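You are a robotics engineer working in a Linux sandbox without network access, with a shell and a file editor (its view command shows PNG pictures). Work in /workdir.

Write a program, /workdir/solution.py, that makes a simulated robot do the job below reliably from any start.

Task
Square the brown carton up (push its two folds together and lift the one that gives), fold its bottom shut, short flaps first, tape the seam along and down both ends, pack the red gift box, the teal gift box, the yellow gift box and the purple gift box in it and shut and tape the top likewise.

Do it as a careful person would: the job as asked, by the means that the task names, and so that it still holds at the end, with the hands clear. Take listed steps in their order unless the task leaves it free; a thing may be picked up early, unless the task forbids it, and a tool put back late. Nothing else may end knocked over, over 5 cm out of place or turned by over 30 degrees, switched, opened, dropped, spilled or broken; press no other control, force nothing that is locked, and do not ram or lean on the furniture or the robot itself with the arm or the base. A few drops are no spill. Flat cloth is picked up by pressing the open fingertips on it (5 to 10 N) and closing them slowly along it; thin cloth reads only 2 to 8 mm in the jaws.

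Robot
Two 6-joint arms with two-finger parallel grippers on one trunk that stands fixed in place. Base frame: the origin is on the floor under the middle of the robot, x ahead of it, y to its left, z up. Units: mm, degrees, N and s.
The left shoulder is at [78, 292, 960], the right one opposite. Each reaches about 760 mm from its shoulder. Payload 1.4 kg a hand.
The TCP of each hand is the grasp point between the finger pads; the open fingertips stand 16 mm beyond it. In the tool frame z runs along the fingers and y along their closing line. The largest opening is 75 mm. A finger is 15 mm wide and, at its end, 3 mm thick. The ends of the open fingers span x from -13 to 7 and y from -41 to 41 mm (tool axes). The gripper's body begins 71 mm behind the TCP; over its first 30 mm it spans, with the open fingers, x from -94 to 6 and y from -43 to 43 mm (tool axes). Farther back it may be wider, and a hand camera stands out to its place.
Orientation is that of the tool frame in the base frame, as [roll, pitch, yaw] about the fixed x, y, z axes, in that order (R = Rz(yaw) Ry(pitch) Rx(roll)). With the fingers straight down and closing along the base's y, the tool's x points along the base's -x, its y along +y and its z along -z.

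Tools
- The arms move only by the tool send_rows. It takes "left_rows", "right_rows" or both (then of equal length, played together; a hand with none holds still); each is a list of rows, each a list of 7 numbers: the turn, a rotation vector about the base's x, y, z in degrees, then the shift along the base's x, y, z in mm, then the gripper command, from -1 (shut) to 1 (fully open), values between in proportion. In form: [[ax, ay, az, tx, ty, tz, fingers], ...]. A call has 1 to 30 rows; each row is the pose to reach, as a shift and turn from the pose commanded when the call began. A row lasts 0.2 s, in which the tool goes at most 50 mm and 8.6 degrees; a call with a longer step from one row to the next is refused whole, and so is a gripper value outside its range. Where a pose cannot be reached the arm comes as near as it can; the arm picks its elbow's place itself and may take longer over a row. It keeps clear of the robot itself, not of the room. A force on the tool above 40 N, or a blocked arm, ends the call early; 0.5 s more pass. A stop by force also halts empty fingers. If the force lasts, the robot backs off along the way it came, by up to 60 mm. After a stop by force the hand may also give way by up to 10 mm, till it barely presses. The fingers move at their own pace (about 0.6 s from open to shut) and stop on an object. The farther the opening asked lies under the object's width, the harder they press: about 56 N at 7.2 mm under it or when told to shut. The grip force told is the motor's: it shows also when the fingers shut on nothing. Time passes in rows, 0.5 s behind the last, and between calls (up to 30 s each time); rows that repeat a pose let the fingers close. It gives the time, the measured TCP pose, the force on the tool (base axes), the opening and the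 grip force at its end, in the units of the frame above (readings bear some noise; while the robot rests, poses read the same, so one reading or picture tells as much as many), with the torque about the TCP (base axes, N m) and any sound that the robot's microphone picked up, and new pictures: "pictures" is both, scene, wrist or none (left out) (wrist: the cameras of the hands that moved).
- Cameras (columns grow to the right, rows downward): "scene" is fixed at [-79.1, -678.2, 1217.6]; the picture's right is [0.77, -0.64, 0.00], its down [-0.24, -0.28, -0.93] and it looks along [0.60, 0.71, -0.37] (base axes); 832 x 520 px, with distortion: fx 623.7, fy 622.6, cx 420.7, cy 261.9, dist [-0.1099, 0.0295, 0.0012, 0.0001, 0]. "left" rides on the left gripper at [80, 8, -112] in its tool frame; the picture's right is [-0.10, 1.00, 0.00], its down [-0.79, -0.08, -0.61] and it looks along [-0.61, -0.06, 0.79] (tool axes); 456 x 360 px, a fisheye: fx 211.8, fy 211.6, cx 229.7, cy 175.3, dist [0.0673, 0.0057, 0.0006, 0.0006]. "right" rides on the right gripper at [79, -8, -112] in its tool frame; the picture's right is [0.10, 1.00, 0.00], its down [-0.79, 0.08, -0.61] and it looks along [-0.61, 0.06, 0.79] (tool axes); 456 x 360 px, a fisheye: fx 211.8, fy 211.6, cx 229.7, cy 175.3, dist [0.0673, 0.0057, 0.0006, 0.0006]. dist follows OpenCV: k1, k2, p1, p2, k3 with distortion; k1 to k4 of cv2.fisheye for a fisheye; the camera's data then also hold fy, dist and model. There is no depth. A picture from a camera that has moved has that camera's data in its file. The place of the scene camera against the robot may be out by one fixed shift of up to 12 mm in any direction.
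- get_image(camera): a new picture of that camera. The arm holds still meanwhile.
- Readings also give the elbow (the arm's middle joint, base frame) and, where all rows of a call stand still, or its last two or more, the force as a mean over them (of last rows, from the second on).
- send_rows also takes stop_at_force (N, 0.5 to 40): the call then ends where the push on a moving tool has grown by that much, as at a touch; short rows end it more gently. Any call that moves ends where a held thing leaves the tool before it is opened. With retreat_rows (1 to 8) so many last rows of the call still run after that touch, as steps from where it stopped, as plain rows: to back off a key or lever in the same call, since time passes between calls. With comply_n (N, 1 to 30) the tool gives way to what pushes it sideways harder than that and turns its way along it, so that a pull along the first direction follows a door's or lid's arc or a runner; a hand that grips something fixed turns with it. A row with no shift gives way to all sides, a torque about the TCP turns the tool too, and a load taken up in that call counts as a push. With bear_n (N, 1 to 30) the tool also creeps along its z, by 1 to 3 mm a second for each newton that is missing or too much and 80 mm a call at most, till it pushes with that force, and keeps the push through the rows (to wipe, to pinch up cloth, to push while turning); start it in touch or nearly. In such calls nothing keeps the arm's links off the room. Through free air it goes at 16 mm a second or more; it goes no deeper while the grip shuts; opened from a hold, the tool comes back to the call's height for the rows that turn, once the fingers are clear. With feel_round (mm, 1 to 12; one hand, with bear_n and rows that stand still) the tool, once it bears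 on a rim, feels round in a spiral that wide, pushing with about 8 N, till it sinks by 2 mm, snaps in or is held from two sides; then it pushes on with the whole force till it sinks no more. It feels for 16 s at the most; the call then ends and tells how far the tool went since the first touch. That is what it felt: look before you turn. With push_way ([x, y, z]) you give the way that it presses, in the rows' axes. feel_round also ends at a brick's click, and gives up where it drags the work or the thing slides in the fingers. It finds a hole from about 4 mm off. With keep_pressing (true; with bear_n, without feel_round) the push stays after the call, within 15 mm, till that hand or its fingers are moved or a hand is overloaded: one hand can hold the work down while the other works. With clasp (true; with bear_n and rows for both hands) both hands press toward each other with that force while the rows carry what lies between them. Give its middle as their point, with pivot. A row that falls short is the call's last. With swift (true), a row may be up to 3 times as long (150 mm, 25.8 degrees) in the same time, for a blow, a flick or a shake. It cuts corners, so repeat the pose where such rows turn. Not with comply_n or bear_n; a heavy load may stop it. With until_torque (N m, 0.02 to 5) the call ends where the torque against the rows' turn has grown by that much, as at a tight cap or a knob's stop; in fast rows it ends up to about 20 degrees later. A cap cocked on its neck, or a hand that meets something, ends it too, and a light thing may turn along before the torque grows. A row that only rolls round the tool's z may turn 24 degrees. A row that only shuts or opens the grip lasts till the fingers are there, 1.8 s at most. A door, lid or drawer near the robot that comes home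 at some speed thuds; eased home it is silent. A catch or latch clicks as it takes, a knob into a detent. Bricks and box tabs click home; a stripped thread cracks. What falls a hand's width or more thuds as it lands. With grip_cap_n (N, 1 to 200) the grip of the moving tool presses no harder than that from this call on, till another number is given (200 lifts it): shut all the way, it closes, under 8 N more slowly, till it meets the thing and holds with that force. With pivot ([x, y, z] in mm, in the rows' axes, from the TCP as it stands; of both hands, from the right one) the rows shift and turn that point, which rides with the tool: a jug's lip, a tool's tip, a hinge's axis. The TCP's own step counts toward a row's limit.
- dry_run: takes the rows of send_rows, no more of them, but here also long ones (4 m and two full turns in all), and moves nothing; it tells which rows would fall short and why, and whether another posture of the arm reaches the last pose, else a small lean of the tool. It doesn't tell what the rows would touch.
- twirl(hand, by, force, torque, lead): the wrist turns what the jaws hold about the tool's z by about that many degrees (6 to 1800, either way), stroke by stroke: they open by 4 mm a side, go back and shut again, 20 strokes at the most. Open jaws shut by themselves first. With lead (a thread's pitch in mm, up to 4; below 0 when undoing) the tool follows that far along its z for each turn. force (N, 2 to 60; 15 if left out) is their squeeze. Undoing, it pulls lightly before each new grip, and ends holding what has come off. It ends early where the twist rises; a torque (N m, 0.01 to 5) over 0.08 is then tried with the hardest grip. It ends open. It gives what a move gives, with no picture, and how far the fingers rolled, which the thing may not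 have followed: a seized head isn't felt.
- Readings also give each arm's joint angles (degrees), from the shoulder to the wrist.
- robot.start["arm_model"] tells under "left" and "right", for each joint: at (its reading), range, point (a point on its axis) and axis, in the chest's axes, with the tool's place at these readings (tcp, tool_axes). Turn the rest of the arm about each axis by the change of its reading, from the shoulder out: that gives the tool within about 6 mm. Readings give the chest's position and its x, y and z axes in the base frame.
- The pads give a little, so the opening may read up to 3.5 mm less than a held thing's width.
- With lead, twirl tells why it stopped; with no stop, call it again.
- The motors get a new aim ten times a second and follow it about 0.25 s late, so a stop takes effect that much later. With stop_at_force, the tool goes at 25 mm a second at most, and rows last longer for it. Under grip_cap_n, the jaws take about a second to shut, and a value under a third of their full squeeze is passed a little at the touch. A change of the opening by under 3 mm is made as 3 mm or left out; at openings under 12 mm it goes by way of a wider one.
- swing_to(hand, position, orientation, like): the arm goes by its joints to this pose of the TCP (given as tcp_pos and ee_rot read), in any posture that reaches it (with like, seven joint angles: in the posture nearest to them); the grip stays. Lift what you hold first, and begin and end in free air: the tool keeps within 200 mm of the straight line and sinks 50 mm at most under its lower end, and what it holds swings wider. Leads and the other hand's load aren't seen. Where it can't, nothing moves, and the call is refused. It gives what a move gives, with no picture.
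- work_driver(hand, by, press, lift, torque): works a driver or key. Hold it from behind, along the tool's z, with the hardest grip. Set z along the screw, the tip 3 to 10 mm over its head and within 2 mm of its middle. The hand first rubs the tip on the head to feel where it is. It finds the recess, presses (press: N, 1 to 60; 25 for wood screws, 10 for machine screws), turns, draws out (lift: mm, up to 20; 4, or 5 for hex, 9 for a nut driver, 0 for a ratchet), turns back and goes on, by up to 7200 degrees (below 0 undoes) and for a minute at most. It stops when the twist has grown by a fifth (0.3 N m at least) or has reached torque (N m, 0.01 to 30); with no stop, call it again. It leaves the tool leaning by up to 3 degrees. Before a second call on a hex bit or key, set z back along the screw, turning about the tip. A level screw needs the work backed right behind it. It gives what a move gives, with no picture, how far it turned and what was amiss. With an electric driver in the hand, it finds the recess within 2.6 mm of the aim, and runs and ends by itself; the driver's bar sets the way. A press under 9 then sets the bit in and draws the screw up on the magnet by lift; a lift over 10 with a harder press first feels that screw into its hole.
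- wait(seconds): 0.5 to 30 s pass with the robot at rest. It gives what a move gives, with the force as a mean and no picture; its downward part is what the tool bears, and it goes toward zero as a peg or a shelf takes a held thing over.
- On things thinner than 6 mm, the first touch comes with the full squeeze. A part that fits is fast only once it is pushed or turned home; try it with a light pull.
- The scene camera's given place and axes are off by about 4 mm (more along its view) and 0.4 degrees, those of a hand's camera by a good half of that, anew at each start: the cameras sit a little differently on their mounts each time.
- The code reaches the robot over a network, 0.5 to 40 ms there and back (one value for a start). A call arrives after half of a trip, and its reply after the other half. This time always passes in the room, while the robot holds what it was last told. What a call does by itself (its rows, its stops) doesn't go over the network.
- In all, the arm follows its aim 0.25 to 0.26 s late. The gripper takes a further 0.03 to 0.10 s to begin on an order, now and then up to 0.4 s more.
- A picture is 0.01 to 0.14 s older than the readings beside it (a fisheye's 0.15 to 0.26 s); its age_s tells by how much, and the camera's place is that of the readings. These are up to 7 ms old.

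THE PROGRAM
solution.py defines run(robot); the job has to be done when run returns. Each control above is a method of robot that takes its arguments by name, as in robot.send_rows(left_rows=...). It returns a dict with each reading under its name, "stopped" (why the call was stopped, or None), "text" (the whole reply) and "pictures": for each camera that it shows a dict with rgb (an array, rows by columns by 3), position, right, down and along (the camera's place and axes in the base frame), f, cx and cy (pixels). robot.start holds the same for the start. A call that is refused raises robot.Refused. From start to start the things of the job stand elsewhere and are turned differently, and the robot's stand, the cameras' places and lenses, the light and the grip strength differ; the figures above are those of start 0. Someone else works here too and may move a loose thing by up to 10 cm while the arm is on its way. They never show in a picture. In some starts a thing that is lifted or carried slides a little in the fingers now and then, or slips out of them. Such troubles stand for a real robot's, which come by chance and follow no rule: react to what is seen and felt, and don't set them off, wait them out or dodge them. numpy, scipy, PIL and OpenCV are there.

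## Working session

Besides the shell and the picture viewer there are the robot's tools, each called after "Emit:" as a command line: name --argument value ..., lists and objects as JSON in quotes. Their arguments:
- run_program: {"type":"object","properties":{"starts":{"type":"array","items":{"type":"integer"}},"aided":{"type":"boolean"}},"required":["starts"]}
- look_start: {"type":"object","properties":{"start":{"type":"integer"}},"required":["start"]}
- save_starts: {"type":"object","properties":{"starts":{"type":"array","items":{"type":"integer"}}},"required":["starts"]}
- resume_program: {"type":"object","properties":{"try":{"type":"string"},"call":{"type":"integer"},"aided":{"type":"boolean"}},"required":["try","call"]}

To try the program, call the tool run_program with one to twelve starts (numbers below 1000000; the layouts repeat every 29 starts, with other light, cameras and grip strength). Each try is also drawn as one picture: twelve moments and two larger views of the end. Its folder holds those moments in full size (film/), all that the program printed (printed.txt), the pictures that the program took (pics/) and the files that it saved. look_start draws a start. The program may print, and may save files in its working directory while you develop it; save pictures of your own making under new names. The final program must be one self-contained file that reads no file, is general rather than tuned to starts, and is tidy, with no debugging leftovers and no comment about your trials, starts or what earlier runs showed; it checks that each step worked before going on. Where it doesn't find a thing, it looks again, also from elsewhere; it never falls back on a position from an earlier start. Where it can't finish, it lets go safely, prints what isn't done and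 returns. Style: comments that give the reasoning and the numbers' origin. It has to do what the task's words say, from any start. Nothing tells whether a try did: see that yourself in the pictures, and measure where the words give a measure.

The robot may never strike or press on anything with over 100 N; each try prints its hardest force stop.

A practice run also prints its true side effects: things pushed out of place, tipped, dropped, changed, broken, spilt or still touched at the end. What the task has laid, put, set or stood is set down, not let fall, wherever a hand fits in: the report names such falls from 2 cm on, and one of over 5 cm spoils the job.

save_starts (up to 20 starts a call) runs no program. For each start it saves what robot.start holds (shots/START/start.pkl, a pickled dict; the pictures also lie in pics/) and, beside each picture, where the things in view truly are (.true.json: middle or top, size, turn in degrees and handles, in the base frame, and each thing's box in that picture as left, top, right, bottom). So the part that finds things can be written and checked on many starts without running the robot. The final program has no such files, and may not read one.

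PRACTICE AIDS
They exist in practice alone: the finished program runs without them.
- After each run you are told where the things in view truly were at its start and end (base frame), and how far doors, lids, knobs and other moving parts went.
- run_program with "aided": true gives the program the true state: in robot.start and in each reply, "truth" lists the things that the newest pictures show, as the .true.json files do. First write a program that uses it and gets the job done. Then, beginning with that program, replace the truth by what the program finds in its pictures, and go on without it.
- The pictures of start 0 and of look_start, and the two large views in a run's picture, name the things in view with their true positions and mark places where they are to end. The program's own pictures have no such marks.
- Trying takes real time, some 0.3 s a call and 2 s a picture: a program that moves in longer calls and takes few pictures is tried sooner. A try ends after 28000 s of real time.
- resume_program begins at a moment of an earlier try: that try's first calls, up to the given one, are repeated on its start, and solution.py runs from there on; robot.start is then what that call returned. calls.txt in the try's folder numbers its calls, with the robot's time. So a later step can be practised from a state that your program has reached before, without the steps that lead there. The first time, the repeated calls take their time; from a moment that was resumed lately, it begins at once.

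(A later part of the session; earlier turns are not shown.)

```bash
cd /workdir && sed -n 330,660p src/f_steps.py
```

```text
            result = {}
            for h in SIDE:
                p, T, normal = place(h, share * folds[h], aside[h], out)
                result[h] = Way(p + up * Z, T @ chosen[h], 0, -normal * effort * 5.3 * min(share * 8, 1))
            return result

        self.approach(**ways(0, 38, 50))
        arms.go(ways(0, 32), learn=0.8)
        for first, last in ((0, 0.3), (0.3, 0.6), (0.6, 0.85), (0.85, 0.97), (0.97, 1)):
            arms.go(together([ways(f) for f in np.linspace(first, last, 4)]), pace=11, learn=0.5)
            self.eyes.peek()  # DEV
        arms.wait(9)
        return ways

    def ramps(self, signs, stops_of=None):
        """Hand orientations to fold the long flaps {hand: sign}, and a function for their ways."""
        arms, box = self.arms, self.box
        rankings = {}
        for h, sign in signs.items():
            inward, stops = -sign * box.N, []
            for fold, up in ((0, 40), (0, 0), (30, 0), (60, 0), (90, 0)):
                panels = box.but(flaps=(90, 90, fold, fold)).panels()
                stops.append(Stop(ramp_place(box, sign, SIDE[h] * 8, 42, fold, up), np.eye(3), self.around(), [panels[1, LONG, -1], panels[1, LONG, 1], box.hull()]))
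            rankings[h] = arms[h].rank(stops, lambda G: (ridge_slopes(G, inward).min(-1) - 42) ** 2 / 20
                               + 30 * shortfall(-SIDE[h] * G[..., 2] @ box.U, 0.3) + 30 * shortfall(SIDE[h] * G[..., 0] @ box.U, 0.1), want=16)
        chosen, _ = choose_both(**rankings)

        def way(h, fold, up=0, effort=1.0):
            sign, R = signs[h], chosen[h]
            slopes = ridge_slopes(R, -sign * box.N)
            tilt = np.interp(fold, (0, 45, 65, 90), (slopes.min() - 10, 30, 20, 0))
            lever = np.interp(fold, (80 - slopes.min(), 90 - slopes.min()), (FLAP, FLAP - RAMP_REACH))
            force = (-sign * box.N * sind(tilt) - Z * cosd(tilt)) * (380 + 1.5 * fold) / lever / sind(tilt + fold)
            return Way(ramp_place(box, sign, SIDE[h] * 8, slopes.min(), fold, up), R, 0, effort * force, RIDGE_TIPS[slopes.argmin()])

        return way

    def fold_bottom(self):
        arms = self.arms
        short = self.fold_short({"left": 145, "right": 145})
        arms.relax()
        arms.go(together([short(f, effort=0) for f in (0.8, 0.6, 0.48)] + [short(0.42, up=75, effort=0)]))
        self.box = self.box.but(flaps=(90, 90, 0, 0))

    def fold_long(self):
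        arms = self.arms
        ramp = self.ramps({"left": -1, "right": 1})
        both = lambda *a, **k: {h: ramp(h, *a, **k) for h in SIDE}
        self.approach(**both(0, 55, 0))
        arms.go(both(0, 25, 0), learn=0.8)
        arms.go(both(0, 12, 0), learn=0.8)
        arms.go(both(0, 0, 0.7), pace=9)
        for first, last in ((0, 15), (15, 30), (30, 50), (50, 70), (70, 92)):
            arms.go(together([both(f) for f in np.linspace(first, last, 3)[1:]]), pace=9, learn=0.4)
            self.eyes.peek()  # DEV
        arms.go(both(92, effort=1.3), dwell=25)
        self.eyes.peek()  # DEV
        arms.relax()
        arms.go(together([both(f, effort=0.2) for f in (90, 70, 45)] + [both(35, 50, 0)]))
        self.box = self.box.but(flaps=(90, 90, 50, 50))

    # -------- taping

    def grip_gun(self, way):
        arms = self.arms
        self.travel(right=way._replace(at=way.at + 75 * Z, opening=52))
        arms.settle({"right": way._replace(at=way.at + 40 * Z)})
        arms.settle({"right": way}, pace=12)
        arms.go({"right": way._replace(opening=0)}, dwell=5, grip_cap_n=200)
        note('handle', arms.width("right"))  # DEV

    def leave_gun(self, way):
        arms = self.arms
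        arms.load["right"], arms.held["right"] = (ZERO, 0.0), ()
        arms.go({"right": way._replace(at=way.at - 3 * Z)}, pace=4)
        arms.go({"right": way._replace(opening=52)}, dwell=3)
        arms.relax()
        arms.go({"right": way._replace(at=way.at + 70 * Z)})

    def slide_gun(self, goal):
        """Slide and turn the lying gun on its board."""
        arms, start = self.arms, self.eyes.gun
        path = [Place(between(start.foot, goal.foot, f), between(start.yaw, goal.yaw, f)) for f in np.linspace(0, 1, 7)]
        grips = [gun_grip(lean, -1, -226) for lean in (0, 8, 16, 24)]
        grip = max(grips, key=lambda g: min(14, *(arms.solve("right", on_gun(p, g))[1] for p in path)))
        self.grip_gun(on_gun(start, grip))
        arms.go({"right": [on_gun(p, grip)._replace(force=2.5 * Z) for p in path]}, pace=9)
        self.leave_gun(on_gun(goal, grip))
        self.eyes.gun = goal

    def gun_station(self):
        """Where the gun must lie for the working grip, which the last joint can't turn to as the gun is found."""
        gun, options = self.eyes.gun, []
        for back, yaw in ((b, a) for b in range(0, 141, 20) for a in range(10, 81, 3)):
            place = Place(gun.foot - back * yawed(gun.yaw)[:, 0], yaw)
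            way = on_gun(place, WORKING_GRIP)
            margin = min(self.arms.solve("right", way._replace(at=way.at + z * Z))[1] for z in (0, 75))
            options.append((shortfall(margin, 9) + back / 20 + yaw / 10, back, yaw, place))
        note('station', min(options)[:3])  # DEV
        return min(options)[-1]

    def take_gun(self):
        arms, way = self.arms, on_gun(self.eyes.gun, WORKING_GRIP)
        self.grip_gun(way)
        p, R = WORKING_GRIP
        arms.held["right"] = (np.c_[(GUN_BALLS[:, :3] - p) @ R, GUN_BALLS[:, 3]],)
        arms.load["right"] = ((GUN_CENTRE - p) @ R, GUN_WEIGHT)
        self.station, self.eyes.gun = self.eyes.gun, None
        arms.go({"right": [way._replace(at=way.at + z * Z) for z in (15, 75)]}, pace=10)

    def put_gun(self):
        arms, way = self.arms, on_gun(self.station, WORKING_GRIP)
        self.travel(pace=26, right=way._replace(at=way.at + 75 * Z))
        arms.go({"right": way._replace(at=way.at + 25 * Z)}, learn=0.8)
        arms.go({"right": way._replace(at=way.at + 8 * Z)}, pace=8, learn=0.8)
        arms.go({"right": way}, pace=4)
        self.leave_gun(way)
        self.eyes.gun = self.station

    def gun(self, u, a, tilt, force=ZERO):
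        """The gun with its roller on the seam's line, its handle leaning by `tilt` to the left."""
        U, (grip_at, grip) = self.box.U, WORKING_GRIP
        axes = np.array([U * sind(tilt) - Z * cosd(tilt), Z * sind(tilt) + U * cosd(tilt), -self.box.N]).T
        return Way(self.box.point(u, 0, a), axes @ grip, None, force, -grip_at @ grip)

    def follow(self, sign):
        """The roller on an end wall shows how far the carton has slid."""
        slid = self.box.local(self.arms.at("right"))[0] - sign * ON_WALL
        note('slid', slid)  # DEV
        self.box = self.box.but(centre=self.box.centre + self.box.U * slid)

    def tape_on(self):
        """Roll the gun up the right wall and along the seam."""
        arms, U, gun = self.arms, self.box.U, self.gun

        # The left hand's two fingertips hold the two long flaps down, and the carton against the
        # roller. The steeper the hand, the harder it can press and the better its pads grip.
        def hold(a, opening, force=ZERO, pitch=None):
            return Way(self.box.point(-50, 0, a), frame(U * cosd(pitch or steepest) - Z * sind(pitch or steepest), -U), opening, force)

        steepest = max([p for p in range(40, 86, 3) if all(arms.solve("left", hold(a, 0, pitch=p))[1] > 9 for a in (0, 75))] + [40])
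        note('holder', steepest)  # DEV
        self.travel(pace=26, right=gun(ON_WALL + 40, -20, -3))
        self.travel(left=hold(75, 75))
        arms.settle({"left": hold(58, 75), "right": gun(ON_WALL + 18, -40, -3)})
        arms.go({"left": [hold(38, 70, -4 * Z), hold(24, 58, -9 * Z), hold(10, 50, -11 * Z)]}, pace=8, learn=0.5, free={"left": Z})
        pressing = hold(6, 50, -17 * Z)
        arms.go({"left": pressing, "right": gun(ON_WALL, -40, -3, -1 * U)}, pace=6, learn=0.6, free={"left": Z, "right": U})
        self.eyes.peek()  # DEV
        arms.go({"left": pressing._replace(force=pressing.force + 2.5 * U), "right": gun(ON_WALL, -40, -3, -6.5 * U)}, pace=6, learn=0.6, free={"left": Z, "right": U})
        for a in (-20, 0):
            arms.go({"right": gun(ON_WALL, a, -3, 1.5 * Z - 6.5 * U)}, pace=6, learn=0.4, free={"right": U})
            self.eyes.peek()  # DEV
        self.follow(1)
        arms.go({"right": [gun(ON_WALL - 4, ON_TOP + 2, 0, 2 * Z - 1.5 * U), gun(ON_WALL - 26, ON_TOP + 3, 0, -U)]}, pace=6)
        arms.go({"right": [gun(ON_WALL - 28, ON_TOP, 0, -U - 7 * Z), gun(70, ON_TOP, 0, -U - 9 * Z)]}, pace=7, learn=0.6, free={"right": Z})
        arms.go({"right": gun(45, ON_TOP, 0, -U - 9 * Z)}, pace=7, learn=0.6, free={"right": Z})
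        self.eyes.peek()  # DEV

        # The tape holds the flaps now. The left hand makes way, and presses beside the seam.
        along = [(5, ON_TOP, 12), (-35, ON_TOP, 28), (-65, ON_TOP, 44), (-90, ON_TOP, 58)]
        down = [(-ON_WALL - 10, 0, 62), (-ON_WALL, -48, 62), (-ON_WALL - 8, -48, 28)]
        passing = np.concatenate([arms.body("right", arms.solve("right", gun(*w))[0]) for w in along + down])
        best = merged({u: arms["left"].rank([Stop(self.box.point(u, 58, a), blocks=self.around(), near=[self.box.hull()]) for a in (6, 45)],
                               lambda G: (angle(G[..., 2], -Z) - 40) ** 2 / 300, other=passing, want=22, keep=1200) for u in (-78, -40, 0)})
        note('press', best.cost[0], best.room[0], best.variant[0], (self.box.axes.T @ best.R[0]).T[[0, 2]].round(2).tolist())  # DEV
        press = lambda a, force=ZERO: Way(self.box.point(best.variant[0], 58, a), best.R[0], 0, force)
        arms.relax("left")
        arms.go({"left": [pressing._replace(at=arms.at("left"), force=ZERO), hold(60, 50)]})
        self.travel(left=press(50))
        arms.go({"left": press(20)}, learn=0.8)
        arms.go({"left": [press(6, -2 * Z), press(6, -15 * Z)]}, pace=9)
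        self.eyes.peek()  # DEV
        for w in along:
            arms.go({"right": gun(*w, -U - 7 * Z)}, pace=8, learn=0.6, free={"right": Z})

    def tape_off(self):
        """Roll down the left wall, and cut."""
        arms, U, gun, pressing = self.arms, self.box.U, self.gun, self.arms.way["left"]
        arms.go({"right": [gun(-105, ON_TOP, 62, -U - 5 * Z), gun(-ON_WALL, ON_TOP - 6, 62, -U - Z), gun(-ON_WALL - 10, -2, 62, -Z)]}, pace=6)
        self.eyes.peek()  # DEV
        arms.go({"right": gun(-ON_WALL, -6, 62, 2.5 * U)}, pace=6, learn=0.6, free={"right": U})
        self.follow(-1)
        arms.go({"left": pressing._replace(force=pressing.force - 2.5 * U), "right": gun(-ON_WALL, -6, 62, 6 * U)}, pace=6, learn=0.5, free={"left": Z, "right": U})
        self.eyes.peek()  # DEV
        for a in (-28, -50):
            arms.go({"right": gun(-ON_WALL, a, 62, 6 * U - Z)}, pace=6, learn=0.5, free={"right": U})
            self.eyes.peek()  # DEV
        for out, a, tilt, push in ((3, -50, 36, 4), (8, -50, 24, 3), (8, -62, 24, 3), (30, -62, 24, 0), (50, -50, 30, 0)):
            arms.go({"right": gun(-ON_WALL - out, a, tilt, push * U)}, pace=9)
            if "snap" in arms.heard[-1]:
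                break
        arms.relax()
        arms.go({"left": [pressing._replace(force=ZERO), pressing._replace(at=pressing.at + 14 * Z, force=ZERO)],
                 "right": [gun(-ON_WALL - 25, -45, 40), gun(-ON_WALL - 40, -30, 45)]})
        self.box = self.box.but(flaps=(90,) * 4)
        self.travel(pace=26, left=ASIDE["left"], right=gun(ON_WALL, 80, 0))

    # -------- turning over

    def tip_over(self):
        """Lay the carton on its far wall, so that its open end faces the robot.

        The shut fingertips clasp it by its end walls, nearer to the robot than its weight: then the
        weight turns it the same way as the hands do. Past `turned` it pivots on its far edge."""
        arms, box = self.arms, self.box
        yaw, turned = -76.0, 55
        ahead = yawed(yaw)[:, 1]
        goal = Carton.lying(*(self.spot(227 + 30, 180, yaw, (455, -150)) + 37 * ahead[:2]), yaw, sealed=True)
        half, tall = 78.5, HALF_HEIGHT[LONG] + FLAP

        def state(t):
            """The axle, the seam's direction, the hands' turn and the carton at the tilt t."""
            f = ease(t / turned)
            spin = yawed(f * (yaw - box.yaw))
            U = spin @ box.U
            edge = between(box.centre + half * box.N - tall * Z, goal.centre + tall * goal.A - half * Z, f)
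            axes = turn(-U * t) @ spin @ box.axes
            centre = edge + axes @ [0, -half, tall] + Z * np.interp(t, (0, 15, turned - 8, turned + 12, 90), (0, 8, 12, 0, -3))
            return centre + axes @ [0, -40, 13], U, turn(-U * min(t, turned)) @ spin, box.but(centre=centre, U=U, A=axes[:, 2])

        def ranking(h):
            s, stops = SIDE[h], []
            for t, out in ((0, 30), (0, 3), (28, 3), (turned, 3), (90, 3), (90, 30)):
                axle, U, T, carton = state(t)
                stops.append(Stop(axle + s * U * (113.5 + out), T, self.around() + carton.blocks()))
            return arms[h].rank(stops, lambda G: (angle(G[..., 2], -s * box.U) - 45) ** 2 / 100, want=12)

        chosen, _ = choose_both(**{h: ranking(h) for h in SIDE})

        def ways(t, out=3, push=4.5, up=0):
            axle, U, T, _ = state(t)
            return {h: Way(axle + s * U * (113.5 + out) + up * Z, T @ chosen[h], 0, -s * U * push) for h, s in SIDE.items()}

        self.approach(**ways(0, 40, 0, 15))
        arms.settle(ways(0, 20, 0))
        arms.go(ways(0, push=1), pace=5, learn=0.5, free={h: box.U for h in SIDE})
        arms.go(ways(0), pace=4, dwell=2)
        self.eyes.peek()  # DEV
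        for first, last in ((0, 28), (28, turned), (turned, 90)):
            arms.go(together([ways(t) for t in np.linspace(first, last, 6)[1:]]), pace=9)
            self.eyes.peek()  # DEV
        arms.relax()
        arms.go(together([ways(90, push=0), ways(90, 30, 0)]), pace=8)
        self.box = goal

    # -------- packing

    def beside(self, name):
        """Everything but this gift."""
        return ROOM + self.eyes.blocks(name) + self.box.blocks()

    def pick(self, h, name, grip):
        arms, gift = self.arms, self.eyes.gifts[name]
        self.travel(**{h: on_gift(gift_pose(gift, 70), grip, 75), OTHER[h]: ASIDE[OTHER[h]]})
        arms.settle({h: on_gift(gift_pose(gift, 42), grip)})
        arms.settle({h: on_gift(gift_pose(gift), grip)}, pace=12)
        arms.go({h: on_gift(gift_pose(gift), grip, 0)}, dwell=5, grip_cap_n=30)
        note('gift', arms.width(h))  # DEV
        del self.eyes.gifts[name]
        arms.held[h] = (np.c_[(GIFT_BALLS[:, :3] - GIFT_GRIP * Z) @ grip, GIFT_BALLS[:, 3]],)
        arms.go({h: [on_gift(gift_pose(gift, up), grip) for up in (12, OVER_GIFTS)]})

    def release(self, h, way, opening):
        arms = self.arms
        arms.go({h: way._replace(at=way.at - 3 * Z)}, pace=5)
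        arms.go({h: arms.way[h]._replace(opening=opening)}, dwell=3)
        arms.held[h] = ()

    def bring_near(self, name, lean):
        """The left hand sets a gift down where the right hand, leaning so, can take it."""
        arms, gift, blocks = self.arms, self.eyes.gifts[name], self.beside(name)
        x, y, spin = (v.ravel() for v in np.meshgrid(np.arange(self.eyes.edge + 40, 600, 10.0), np.arange(-330, 200, 10.0), (-30, 0, 30)))
        feet, board = np.c_[x, y, np.full_like(x, TABLE)], self.eyes.boards["gift"]
        on_board = np.abs((feet - board.centre) @ board.axes)[:, :2].max(1) < board.half[0] - 30
        feet[on_board, 2] = ON_BOARD
        balls = lambda up: np.c_[feet + up * Z, np.full_like(x, 38)][:, None]
        R = yawed(gift.yaw + spin[:, None] + np.arange(4) * 90) @ DOWN @ about(1, -lean)
        margin = arms["right"].inverse((feet + (GIFT_GRIP + OVER_GIFTS) * Z)[:, None], R)[1].max(1)
        cost = (shortfall(margin, 14) + shortfall(clearance(balls(50), blocks[3 + len(self.eyes.boards):]), 45) / 40 + norm(feet - gift.foot) / 40
                + 3 * shortfall(clearance(balls(4), self.eyes.footprints()), 4) * ~on_board)
        options = []
        for _ in range(10):
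            k = cost.argmin()
            goal = Place(feet[k], gift.yaw + spin[k])
            poses = [gift_pose(p, up) for p in (goal, gift) for up in (0, OVER_GIFTS)]
            left, right = gift_grips(arms["left"], poses, blocks), gift_grips(arms["right"], poses[:2], blocks, leans=[lean])
            options.append((cost[k] + left.cost[0] + right.cost[0], min(left.room[0], right.room[0]), k, goal, left.R[0]))
            cost[(norm(feet - feet[k]) < 25) & (spin == spin[k])] = np.inf
        total, room, _, goal, grip = min(options, key=lambda o: o[0])
        note('transfer', total, room, goal.foot, angle(grip[:, 2], -Z))  # DEV
        if room < 0:
            raise Trouble(f"no place to hand the {name} gift box over")
        self.pick("left", name, grip)
        self.travel(pace=30, left=on_gift(gift_pose(goal, OVER_GIFTS), grip))
        arms.go({"left": on_gift(gift_pose(goal, 18), grip)}, learn=0.85)
        self.release("left", on_gift(gift_pose(goal), grip), 75)
        arms.go({"left": on_gift(gift_pose(goal, 60), grip)})
        self.eyes.gifts[name] = goal

    def pack(self, name, slot):
        arms, path = self.arms, slot_path(self.box, slot)
        into = gift_grips(arms["right"], path, self.beside(name) + self.packed(), 66)

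        def best_pair():
            pick = gift_grips(arms["right"], [gift_pose(self.eyes.gifts[name], up) for up in (0, OVER_GIFTS)], self.beside(name))
            total = into.cost[:, None] + pick.cost + 1e6 * (into.variant[:, None] != pick.variant)
            i, j = np.unravel_index(total.argmin(), total.shape)
            note('pack', name, into.cost[0], total[i, j], into.variant[i], into.room[i], pick.room[j])  # DEV
            return total[i, j] - into.cost[0], into.R[i], pick.R[j]

        if best_pair()[0] > 12:
            self.bring_near(name, into.variant[0])
        _, grip, first_grip = best_pair()
        self.pick("right", name, first_grip)
        ways = [on_gift(pose, grip) for pose in path]
        self.travel(pace=30, right=ways[0])
        arms.settle({"right": ways[0]})
        self.eyes.peek("right")  # DEV
        arms.go({"right": ways[1:3]}, learn=0.85)
        arms.go({"right": ways[3]}, pace=10, learn=0.6)
        self.eyes.peek("right")  # DEV
        arms.go({"right": ways[4]._replace(at=ways[4].at + 6 * Z)}, pace=10, learn=0.6)
        self.release("right", ways[4], 66)
        self.eyes.peek("right")  # DEV
        arms.go({"right": [ways[3], ways[1]]})
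        self.eyes.peek("right")  # DEV
        self.filled.append(slot)

    def packed(self):
        return [Block(self.box.point(u, n, -54), self.box.axes, GIFT) for u, n, _ in self.filled]
```

```bash
cd /workdir && cat src/e_eyes.py dev/harness.py dev/exp.py
```

```text
# ---------------------------------------------------------------- finding the things

PARK = {"left": Way(np.array([250, 230, 990.0]), DOWN, 75), "right": Way(np.array([250, -110, 990.0]), DOWN, 75)}
ASIDE = {"left": Way(np.array([210, 335, 990.0]), DOWN), "right": Way(np.array([250, -360, 990.0]), DOWN)}

# Postures from which the hand's camera sees the middle of the table. They lie as far apart in
# every joint as can be, so that the pictures tell the joints' offsets apart.
SURVEY = {"left": [(59, -18, 124, 50, 118, -30), (23, 27, 87, 29, 85, -105), (21, 37, 56, 79, 84, -107), (62, 71, 29, 71, 160, -98),
                   (63, 29, 107, -8, 109, 108), (8, 25, 124, -25, 32, 104), (-6, 62, 51, 77, 15, 70), (-8, -6, 129, 34, 25, 82)],
          "right": [(-10, -12, 110, 70, 85, -20), (-34, -11, 114, 64, 69, -109), (-23, 39, 64, 76, 72, -80), (45, 42, 84, 36, 159, -99),
                    (65, 35, 72, 79, 135, -95), (51, -15, 129, 44, 115, 105), (14, 25, 102, 41, 52, 97), (-32, 44, 95, 23, 10, 104)]}
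UNSEEN = [Block((700, 0, TABLE), np.eye(3), (1000, 3000, 200)), Block((800, -130, 860), np.eye(3), (330, 700, 260))]  # before the first look
BOARDS = {"gift": (200, 200), "tape": (329, 159)}


# The shapes as pictures show them: the dark rims of flat things are lost in their shadows, and a gift's edges are rounded.

def flat_shape(x, y, yaw):
    return Carton.lying(x, y, yaw, FLAT).faces()


def gift_shape(x, y, yaw, z):
    return [Block((x, y, z + GIFT[2] / 2), yawed(yaw), GIFT - 1.4)]


def gun_shape(x, y, yaw):
    """The gun's red parts: the hub's disc, as six crossed strips, and the handle."""
    origin, axes = gun_frame(Place(np.array([x, y, ON_BOARD]), yaw))
    hub = [Block(origin + axes @ (ROLL + [0, 1.5, 24.5]), axes @ yawed(a), (75.5, 20.2, 1)) for a in range(0, 180, 30)]
    return hub + [Block(origin + axes @ [-229, 32, -2], axes, (126, 19, 30))]


def card_shape(x, y, yaw):
    """The card with the instructions: an A3 sheet that leans back."""
    axes = yawed(yaw) @ about(1, 30)
    return [Block(np.array([x, y, TABLE + 5]) + axes[:, 2] * 148.5, axes, (3, 420, 297))]


def board_shape(name):
    return lambda x, y, yaw: [Block((x, y, ON_BOARD - 0.75), yawed(yaw), (*BOARDS[name], 1.5))]


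def board_block(name, x, y, yaw):
    return Block((x, y, TABLE + 4), yawed(yaw), (*BOARDS[name], 8))


def facing(views, x, y, span, count=4):
    """The pictures that show this part of the table best."""
    spots = np.array([(x + a * span[0], y + b * span[1], TABLE + 40) for a in np.linspace(-1, 1, 7) for b in np.linspace(-1, 1, 7)])
    return sorted(views, key=lambda v: -(sample(v.usable, v.project(spots)) * v.lens["f"] ** 0.5 / norm(spots - v.position)).sum())[:count]


def locate(views, thing, tries, others=(), free=()):
    """Seeks a thing in ever wider (span, turns, step) until it is found."""
    start = thing.pose.value.copy()
    for span, turns, step in tries:
        thing.pose = Guess(start, thing.pose.spread)
        search(facing(views, *start[:2], span), thing, span, turns, step)
        refine(facing(views, *thing.pose.value[:2], (50, 50), 5), [thing], [thing.pose, *free], others)
        note('  locate', thing.colour, thing.pose.value, round(100 * thing.fit), thing.seen)  # DEV
        if thing.found():
            return True
    return False


class Eyes:
    """Knows where the things are."""

    def __init__(self, robot, arms):
        self.robot, self.arms = robot, arms
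        pictures = robot.start["pictures"]
        self.cameras = {h: Camera(pictures[h], arms[h], TOLD[h].forward(arms.reading(h))) for h in SIDE}
        self.cameras["scene"] = Camera(pictures["scene"])
        self.gifts, self.boards, self.card, self.gun, self.edge = {}, {}, [], None, None

    def blocks(self, but_for=None):
        return self.footprints() + self.gift_blocks(but_for) + (gun_blocks(self.gun) if self.gun else [])

    def gift_blocks(self, but_for=None):
        return [gift_block(gift) for name, gift in self.gifts.items() if name != but_for]

    def footprints(self):
        return [*self.boards.values(), *self.card]

    def take(self, name):
        arms, camera = self.arms, self.cameras[name]
        picture, joints = self.robot.get_image(camera=name)["pictures"][name], None
        if camera.arm:  # the picture's own pose is newer than the last readings
            position, axes = told_pose(picture)
            R = axes @ camera.axes.T
            joints = arms.joints(name) - arms[name].offset.value + TOLD[name].inverse(position - R @ camera.position, R)[0] - arms.reading(name)
        taken(self, name, picture, joints)  # DEV
        return View(camera, picture, joints, np.vstack([arms.body(h) for h in SIDE]) + [0, 0, 0, 3])

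    def tour(self):
        """Pictures from all the survey's postures; the first and the last are the fixed camera's."""
        arms = self.arms
        arms.travel(PARK, ROOM + UNSEEN)
        views = [self.take(name) for name in ("scene", "right", "left")]
        for h in SIDE:
            for q in SURVEY[h]:
                arms.travel({h: Way(*arms[h].forward(np.array(q, float)), 75, point=ZERO), OTHER[h]: ASIDE[OTHER[h]]}, ROOM + UNSEEN)
                views.append(self.take(h))
        arms.travel(PARK, ROOM + UNSEEN)
        return views + [self.take("scene")]

    def survey(self):
        """Calibrates arms and cameras on the flat carton, then finds everything else; returns the carton."""
        for _ in range(3):
            views = self.tour()
            flat = Thing(flat_shape, "brown", (480, -110, -60))
            if not any(locate([v], flat, [((150, 170), range(-88, 90, 4), 10)], free=[v.camera.error]) for v in views[:3]):
                continue
            after = Thing(flat_shape, "brown", flat.pose.value)
            refine(views[-1:], [after], [after.pose])
            if after.found() and norm(after.pose.value - flat.pose.value) < 4 or not after.sought:  # nobody has moved it meanwhile
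                return self.study(views[:-1], flat)
        raise Trouble("the flat carton is not to be seen")

    def study(self, views, flat):
        calibration = [g for camera in self.cameras.values() for g in camera.guesses()] + [v.stray for v in views]
        for doubt in 1, 0.3:
            for view in views[1:]:
                align(view, [flat], doubt)
            refine(views, [flat], [flat.pose, *calibration], reaches=(8, 6, 4))

        things = {name: Thing(gift_shape, name, (500, 150, 0, ON_BOARD), (15, 15, 10, 0)) for name in GIFTS}
        things["gun"], things["card"] = Thing(gun_shape, "red", (580, -480, 0)), Thing(card_shape, "white", (780, -130, 0))
        found = {name: locate(views, things[name], [((200, 180), range(0, 90, 18), 7), ((260, 600), range(0, 90, 18), 7)]) for name in GIFTS}
        found["gun"] = locate(views, things["gun"], [((180, 150), range(-24, 25, 6), 8), ((260, 300), range(-180, 180, 8), 8)])
        if not all(found.values()):
            raise Trouble("not to be seen: " + ", ".join(name for name in found if not found[name]))
        x, y, yaw = things["gun"].pose.value
        things["tape"] = Thing(board_shape("tape"), "brown", (x - 36 * cosd(yaw), y - 36 * sind(yaw), yaw))
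        things["gift"] = Thing(board_shape("gift"), "brown", (*np.mean([things[name].pose.value[:2] for name in GIFTS], 0), 0))
        tall = gun_blocks(Place(np.array([x, y, ON_BOARD]), yaw)) + [b for name in GIFTS for b in things[name].blocks()]
        locate(views, things["tape"], [((40, 40), range(-12, 13, 4), 8), ((130, 130), range(-32, 33, 4), 8)], tall)
        locate(views, things["gift"], [((60, 60), range(0, 90, 5), 8), ((160, 160), range(0, 90, 5), 8)], tall)
        locate(views, things["card"], [((170, 240), range(-24, 25, 4), 12)], tall)

        sharp = [flat] + [things[name] for name in (*GIFTS, *BOARDS)]
        refine(views, sharp, [t.pose for t in sharp] + calibration, tall[:-4], (5, 3, 3))
        refine(views, [things["gun"]], [things["gun"].pose], reaches=(4, 3))
        x, y, yaw = things["gun"].pose.value
        self.gun, self.card = Place(np.array([x, y, ON_BOARD]), yaw), things["card"].blocks()
        self.gifts = {name: Place(things[name].pose.value[[0, 1, 3]], things[name].pose.value[2]) for name in GIFTS}
        self.boards = {name: board_block(name, *things[name].pose.value) for name in BOARDS}
        self.edge = self.table_edge(views, flat)
        report(self, views, flat, things)  # DEV
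        return Carton.lying(*flat.pose.value, FLAT)

    def table_edge(self, views, flat):
        """The front edge runs along y, where the table's grey ends most sharply."""
        x, y = np.meshgrid(np.arange(520, 180, -4.0), np.arange(-700, 380, 8.0), indexing="ij")
        spots = np.stack([x, y, np.full_like(x, TABLE)], -1)
        bare = clearance(np.pad(spots, ((0, 0), (0, 0), (0, 1)))[:, :, None], self.blocks() + flat.blocks()) > 12
        weights = [sample(v.usable, v.project(spots)) * bare for v in views]
        grey = sum(w * sample(v.colour("grey"), v.project(spots)) for v, w in zip(views, weights)).sum(1) / (sum(weights).sum(1) + 1e-6)
        return x[np.convolve(grey, [-1] * 4 + [1] * 4, "valid").argmax() + 4, 0] + 2

    def carton_thing(self, box, spread):
        return Thing(lambda *pose: box.posed(*pose).faces(), "brown", box.pose(), spread)

    def look(self, *guesses):
        """From the parked hands and the fixed camera: the carton, as the guess that fits best; also sees to the other things."""
        views = [self.take(name) for name in ("scene", "right", "left")]
        best = (0, None)
        for attempt in ((28, 28), range(-9, 10, 3), 7), ((150, 150), range(-88, 90, 6), 10):
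            for guess in guesses:
                thing = self.carton_thing(guess, (15, 15, 8, *guess.looseness()))
                locate(views, thing, [attempt], self.blocks(), [v.stray for v in views])
                best = max(best, (thing.fit * (thing.seen > 40), guess.posed(*thing.pose.value)), key=lambda b: b[0])
            if best[0] > 0.7:
                break
        seen(self, best, views)  # DEV
        if best[0] < 0.5:
            raise Trouble("the carton is not to be seen")
        for name in list(self.gifts) + ["gun"] * bool(self.gun):
            self.check(views, name, best[1])
        return best[1]

    def check(self, views, name, box, close=False):
        """Follows a gift or the gun if it has been moved; a close look is trusted in any case. Returns how far it went."""
        place = self.gun if name == "gun" else self.gifts[name]
        others = box.blocks() + self.gift_blocks(name)
        if name == "gun":
            thing, turns = Thing(gun_shape, "red", (*place.foot[:2], place.yaw)), range(-60, 61, 6)
        else:
            thing, turns = Thing(gift_shape, name, (*place.foot[:2], place.yaw, place.foot[2]), (15, 15, 10, 0)), range(-45, 45, 15)
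        start = thing.pose.value.copy()
        refine(views, [thing], [thing.pose], others, (10, 6, 3, 3) if close else (4, 3))
        note('check', name, thing.pose.value - start, round(100 * thing.fit), thing.seen)  # DEV
        if not close and (thing.found() or thing.sought < 25):
            return 0
        if not thing.found():
            thing.pose = Guess(start, (15, 15, 10, 5)[:len(start)])
            if not locate(views, thing, [((130, 130), turns, 6)], others):
                if close:
                    raise Trouble(f"the {name} thing is not where it was")
                return 0
        x, y, yaw, *z = thing.pose.value
        found = Place(np.array([x, y, self.ground(x, y) if z else ON_BOARD]), yaw)
        if name == "gun":
            self.gun = found
        else:
            self.gifts[name] = found
        return norm(found.foot - place.foot) + abs(yaw - place.yaw)

    def ground(self, x, y):
        return ON_BOARD if clearance(np.array([(x, y, TABLE + 4, 0)]), self.boards.values()) < 0 else TABLE

    def sight(self, hands, box):
        """A close look at the carton, which corrects these hands' places against it."""
        views = [self.take(h) for h in hands]
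        for view in views:
            view.stray.spread[:] = np.repeat([0.25, 3.5], 3)
        thing = self.carton_thing(box, (0, 0, 0.5, *np.divide(box.looseness(), 4)))
        refine(views, [thing], [thing.pose] + [v.stray for v in views], self.blocks(), (8, 5, 3))
        note('sight', *[v.stray.value for v in views], thing.pose.value - thing.pose.mean, round(100 * thing.fit), thing.seen)  # DEV
        draw(f'sight{CALL[0]}.png', len(views), 1.5)  # DEV
        if thing.sought > 30 and thing.fit < 0.35:
            raise Trouble("the carton is not where it was")
        for h, view in zip(hands, views):
            self.arms.nudge[h] = view.stray.value[3:]
# ================================================================ DEV HARNESS
import pickle,sys
np.set_printoptions(precision=1,suppress=True,linewidth=220)
_out=None; CALL=[0]; JOB=[None]
I=lambda v:'('+','.join(str(int(round(x))) for x in v)+')'
def _f(a):
    if isinstance(a,(float,np.floating)): return f'{a:.1f}'
    if isinstance(a,(tuple,list)) and not hasattr(a,'_fields'): return '['+' '.join(x if isinstance(x,str) else f'{x:.2f}'.rstrip('0').rstrip('.') if isinstance(x,float) else _f(x) for x in a)+']'
    return str(a)
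def note(*a):
    global _out
    if _out is None: _out=open('say.txt','w')
    print(*map(_f,a),file=_out,flush=True)
TRUTH={}; LAST=[]
def _truth(r):
    for t in r.get('truth',[]): TRUTH[t['name']]=dict(t,call=CALL[0])
def _log(s):
    CALL[0]+=1; r=s.reply; b=JOB[0].box if JOB[0] else None; _truth(r)
    if not hasattr(s,'_last'): s._last={}
    out=[]
    for h in SIDE:
        w=s.way[h]
        if s._last.get(h) is w and norm(s._last[h+'p']-s.at(h))<2: continue
        s._last[h]=w; s._last[h+'p']=s.at(h); L=(lambda v:v@b.axes) if b else (lambda v:v)
        out.append(f"{h[0]}{I(b.local(s.at(h)) if b else s.at(h))} e{I(L(s.at(h)-w.at))} F{I(L(s.push(h)))} o{s.width(h):.0f}")
    note(CALL[0],f"{r['clock']:.0f}s",*out,r['stopped'] or '',r.get('heard',''))
Arms.log=_log
def state(r):
    T={t['name']:t for t in r.get('truth',[])}; out=[]
    for n,t in T.items():
        if 'now' in t and (abs(t['now'])>1.5) and not any(k in n for k in('back wall','left wall')): out.append(''.join(w[0] for w in n.split()[2:]).upper()+f"={t['now']:.0f}")
    if 'brown carton left wall' in T and 'brown carton right wall' in T:
        a,b=[np.array(T[f'brown carton {s} wall']['centre']) for s in('left','right')]; out.append(I((a+b)/2)+f'y{heading(b-a):.0f}')
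    if 'brown carton' in T: out.append(f"t{T['brown carton']['tilt']}")
    b=JOB[0].box if JOB[0] else None
    for n,t in T.items():
        if 'gift box' in n and b is not None and abs(b.local(np.array(t['centre']))[:2]/[115,80]).max()<1: out.append(n[0]+I(b.local(np.array(t['centre'])))+f"{wrap(t['yaw']-b.yaw,90):.0f}/{t['tilt']:.0f}")
    note('     ',*sorted(out))
class Spy:
    "counts calls and notes the truth"
    def __init__(s,r): s.r=r; s.start=r.start; s.Refused=r.Refused; _truth(r.start)
    def __getattr__(s,k): return getattr(s.r,k)
    def get_image(s,camera): r=s.r.get_image(camera=camera); CALL[0]+=1; _truth(r); s.last=r; return r
PEEK=[False]
def _peek(s,*cams):
    if FAKE or not PEEK[0]: return
    for c in cams or ('scene',): r=s.robot.get_image(camera=c)
    state(r)
Eyes.peek=_peek
def taken(e,name,picture,joints):
    if FAKE or not SAVE[0]: return
    pickle.dump((name,picture,joints,np.vstack([e.arms.body(h) for h in SIDE])+[0,0,0,3],dict(TRUTH),enc(JOB[0].box),enc({k:v for k,v in e.__dict__.items() if k not in('robot','arms','cameras')})),open(f'take{CALL[0]}.pkl','wb'))
SAVE=[True]
def seen(e,best,views):
    b=best[1]; draw(f'look{CALL[0]}.png',3,1.2,things=[e.carton_thing(b,(0,)*8)] if b else None); T={n[13:]:t for n,t in TRUTH.items() if n.startswith('brown carton') and t['call']>CALL[0]-3}
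    note('LOOK',round(100*best[0]),b and np.array(b.pose()),b and ('up' if b.upright else 'lying'))
    if b and 'left wall' in T and 'right wall' in T:
        p,q=[np.array(T[f'{k} wall']['centre']) for k in('left','right')]; note('   err',b.centre-(p+q)/2,wrap(b.yaw-heading(q-p),180),'corner',T['right wall']['now'],*[''.join(w[0] for w in n.split()).upper()+f"={t['now']:.0f}" for n,t in T.items() if 'flap' in n and abs(t['now'])>1.5])
def enc(v):
    if isinstance(v,Arm): return ('@arm',v.hand)
    if hasattr(v,'_fields'): return ('@',type(v).__name__,[enc(x) for x in v])
    if isinstance(v,dict): return {k:enc(x) for k,x in v.items()}
    if isinstance(v,list): return [enc(x) for x in v]
    if type(v).__module__==enc.__module__ and hasattr(v,'__dict__'): return ('@',type(v).__name__,enc(v.__dict__))
    return v
def dec(v,arms=None):
    if isinstance(v,tuple) and v and isinstance(v[0],str) and v[0]=='@arm': return arms[v[1]]
    if isinstance(v,tuple) and v and isinstance(v[0],str) and v[0]=='@':
        c=globals()[v[1]]
        if isinstance(v[2],list): return c(*[dec(x,arms) for x in v[2]])
        o=c.__new__(c); o.__dict__.update(dec(v[2],arms))
        if c is Block: o.__init__(o.centre,o.axes,2*o.half)
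        return o
    if isinstance(v,dict): return {k:dec(x,arms) for k,x in v.items()}
    if isinstance(v,list): return [dec(x,arms) for x in v]
    return v
def _key(r): return np.array([r['clock'],*r['right_tcp_pos'],*r['left_tcp_pos']])
def keep(job,tag=''):
    if FAKE: return
    job.arms.wait(.5); note('=== KEPT',tag,'at call',CALL[0])
    a={k:v for k,v in job.arms.__dict__.items() if k not in('robot','reply','_last','model')}; e={k:v for k,v in job.eyes.__dict__.items() if k not in('robot','arms')}
    j={k:v for k,v in job.__dict__.items() if k not in('arms','eyes')}; m={h:(job.arms[h].offset.value,job.arms[h].mounting.value) for h in SIDE}
    for f in ('/workdir/dev/st/'+'_'.join(map(str,_key(job.arms.reply))),'state.pkl'): pickle.dump((enc(a),enc(e),enc(j),CALL[0],TRUTH,m),open(f,'wb'))
def load_state(job,f):
    a,e,j,CALL[0],T,m=pickle.load(open(f,'rb')); job.arms.__dict__.update(dec(a)); job.eyes.__dict__.update(dec(e,job.arms)); job.__dict__.update(dec(j)); TRUTH.update(T); JOB[0]=job
    for h in SIDE: job.arms[h].offset.value[:],job.arms[h].mounting.value[:]=m[h]
def begin(robot):
    "a Job, at the start or at a kept moment"
    spy=Spy(robot)
    if robot.start['clock']<1: JOB[0]=Job(spy); return JOB[0]
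    spy.start=dict(robot.start,pictures=pickle.load(open('/workdir/shots/0/start.pkl','rb'))['pictures']); job=Job(spy)
    me=_key(job.arms.reply); d,f=min((abs(np.array(f.split('_'),float)-me).max(),f) for f in os.listdir('/workdir/dev/st'))
    assert d<2,'no state'
    load_state(job,'/workdir/dev/st/'+f); return job
FAKE=False
def why(h,stops,R,point=TIP,opening=0):
    for k,s in enumerate(stops):
        q,m=TOLD[h].inverse(s.at-s.turn@R@point,s.turn@R); b=TOLD[h].body(q,opening)
        note('  ',k,I(s.at),I(q),f'm{m:.0f}',f'c{clearance(b[TIPS:],s.blocks):.0f}',f'n{clearance(b[FINGERS:],s.near):.0f}')
WHY=False

def draw(name='/workdir/dev/z.png',cols=4,k=1,V=None,things=None):
    if FAKE: return
    V,things,edges=V or LAST[0],things or LAST[1],LAST[2]; ims=[]
    for v in V:
        im=cv2.resize(np.clip(v.image*165*(.6+.4*v.usable[...,None]),0,255).astype(np.uint8),None,fx=k,fy=k,interpolation=cv2.INTER_CUBIC)
        for t in things:
            b=t.blocks(); i,l,_,_=outline(v,b,[x for u in things if u is not t for x in u.blocks()])
            if len(i):
                for u in v.project(placed(b,i,l)): cv2.circle(im,tuple(((u+.5)*k-.5).round().astype(int)),1,(255,0,255),-1)
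        for e in edges:
            if e.view is v:
                for u in e.found: cv2.circle(im,tuple(((u+.5)*k-.5).round().astype(int)),1,(0,255,0),-1)
        ims.append(cv2.resize(im,(int(456*k),int(360*k)),interpolation=cv2.INTER_AREA))
    while len(ims)%cols: ims.append(ims[0]*0)
    cv2.imwrite(name.replace('.png','.jpg') if name[0]!='/' else name,np.vstack([np.hstack(ims[j:j+cols]) for j in range(0,len(ims),cols)])[...,::-1])
def top_view(V,z=TABLE,s=2.,what=None):
    x,y=np.meshgrid(np.arange(950,200,-s),np.arange(480,-800,-s),indexing='ij'); P=np.stack([x,y,0*x+z],-1); A=[]
    for v in V:
        uv=v.project(P); im=sample(v.image if what is None else v.colour(what),uv).reshape(x.shape+(-1,)); im[sample(v.usable,uv)<.5]=np.nan; A.append(im)
    return np.nan_to_num(np.nanmedian(A,0))

def flat_truth(T):
    C={n[13:]:np.array(t['centre'],float) for n,t in T.items() if n.startswith('brown carton ') and 'centre' in t and 'inside' not in n}
    f=Carton.lying(0,0,0,FLAT).panels(); key={'left':(SHORT,-1),'right':(SHORT,1),'back':(LONG,1),'front':(LONG,-1)}
    A=[];B=[]
    for n,c in C.items():
        w=n.split(); A.append(f[(0 if w[1]=='wall' else 1 if w[1]=='bottom' else -1,*key[w[0]])].centre); B.append(c)
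    A,B=np.array(A),np.array(B); return least_squares(lambda p:((A@yawed(p[2]).T+[p[0],p[1],0])-B)[:,:2].ravel(),[450,-100,-80]).x
def report(eyes,views,flat,things):
    for h in SIDE: note(h,eyes.arms[h].offset.value,eyes.arms[h].mounting.value,eyes.cameras[h].error.value)
    note('scene',eyes.cameras['scene'].error.value,'edge',eyes.edge,'strays',[int(norm(v.stray.value*[7,7,7,1,1,1])) for v in views])
    note('fits',int(100*flat.fit),{n:int(100*t.fit) for n,t in things.items()},'card',things['card'].pose.value)
    if 'brown carton' in TRUTH:
        out=['flat',flat.pose.value-flat_truth(TRUTH)]
        for n,t in things.items():
            T=TRUTH.get({'gun':'red tape gun','gift':'gift board','tape':'tape board'}.get(n,n+' gift box'))
            if T: p=T['centre']+(n=='gun')*yawed(T['yaw'])@[36.5,7.5,0]; out+=[n,np.r_[t.pose.value[:2]-p[:2],wrap(t.pose.value[2]-T['yaw'],90)]]
        note(*out)
def run(robot):
    job=begin(robot)
    try:
        job.box=job.eyes.survey(); keep(job,'surveyed')
        for _ in range(3):
            if not job.shift_flat(): break
            job.look()
        keep(job,'shifted')
        job.open_up(); job.look(); keep(job,'opened')
        job.stand_up(False); job.look(); keep(job,'standing')
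        job.pull_square(); job.look(); keep(job,'squared')
        job.fold_bottom(); job.look(); keep(job,'short')
        job.fold_long(); job.look(); keep(job,'long')
    except Trouble as t: note('TROUBLE',t)
```

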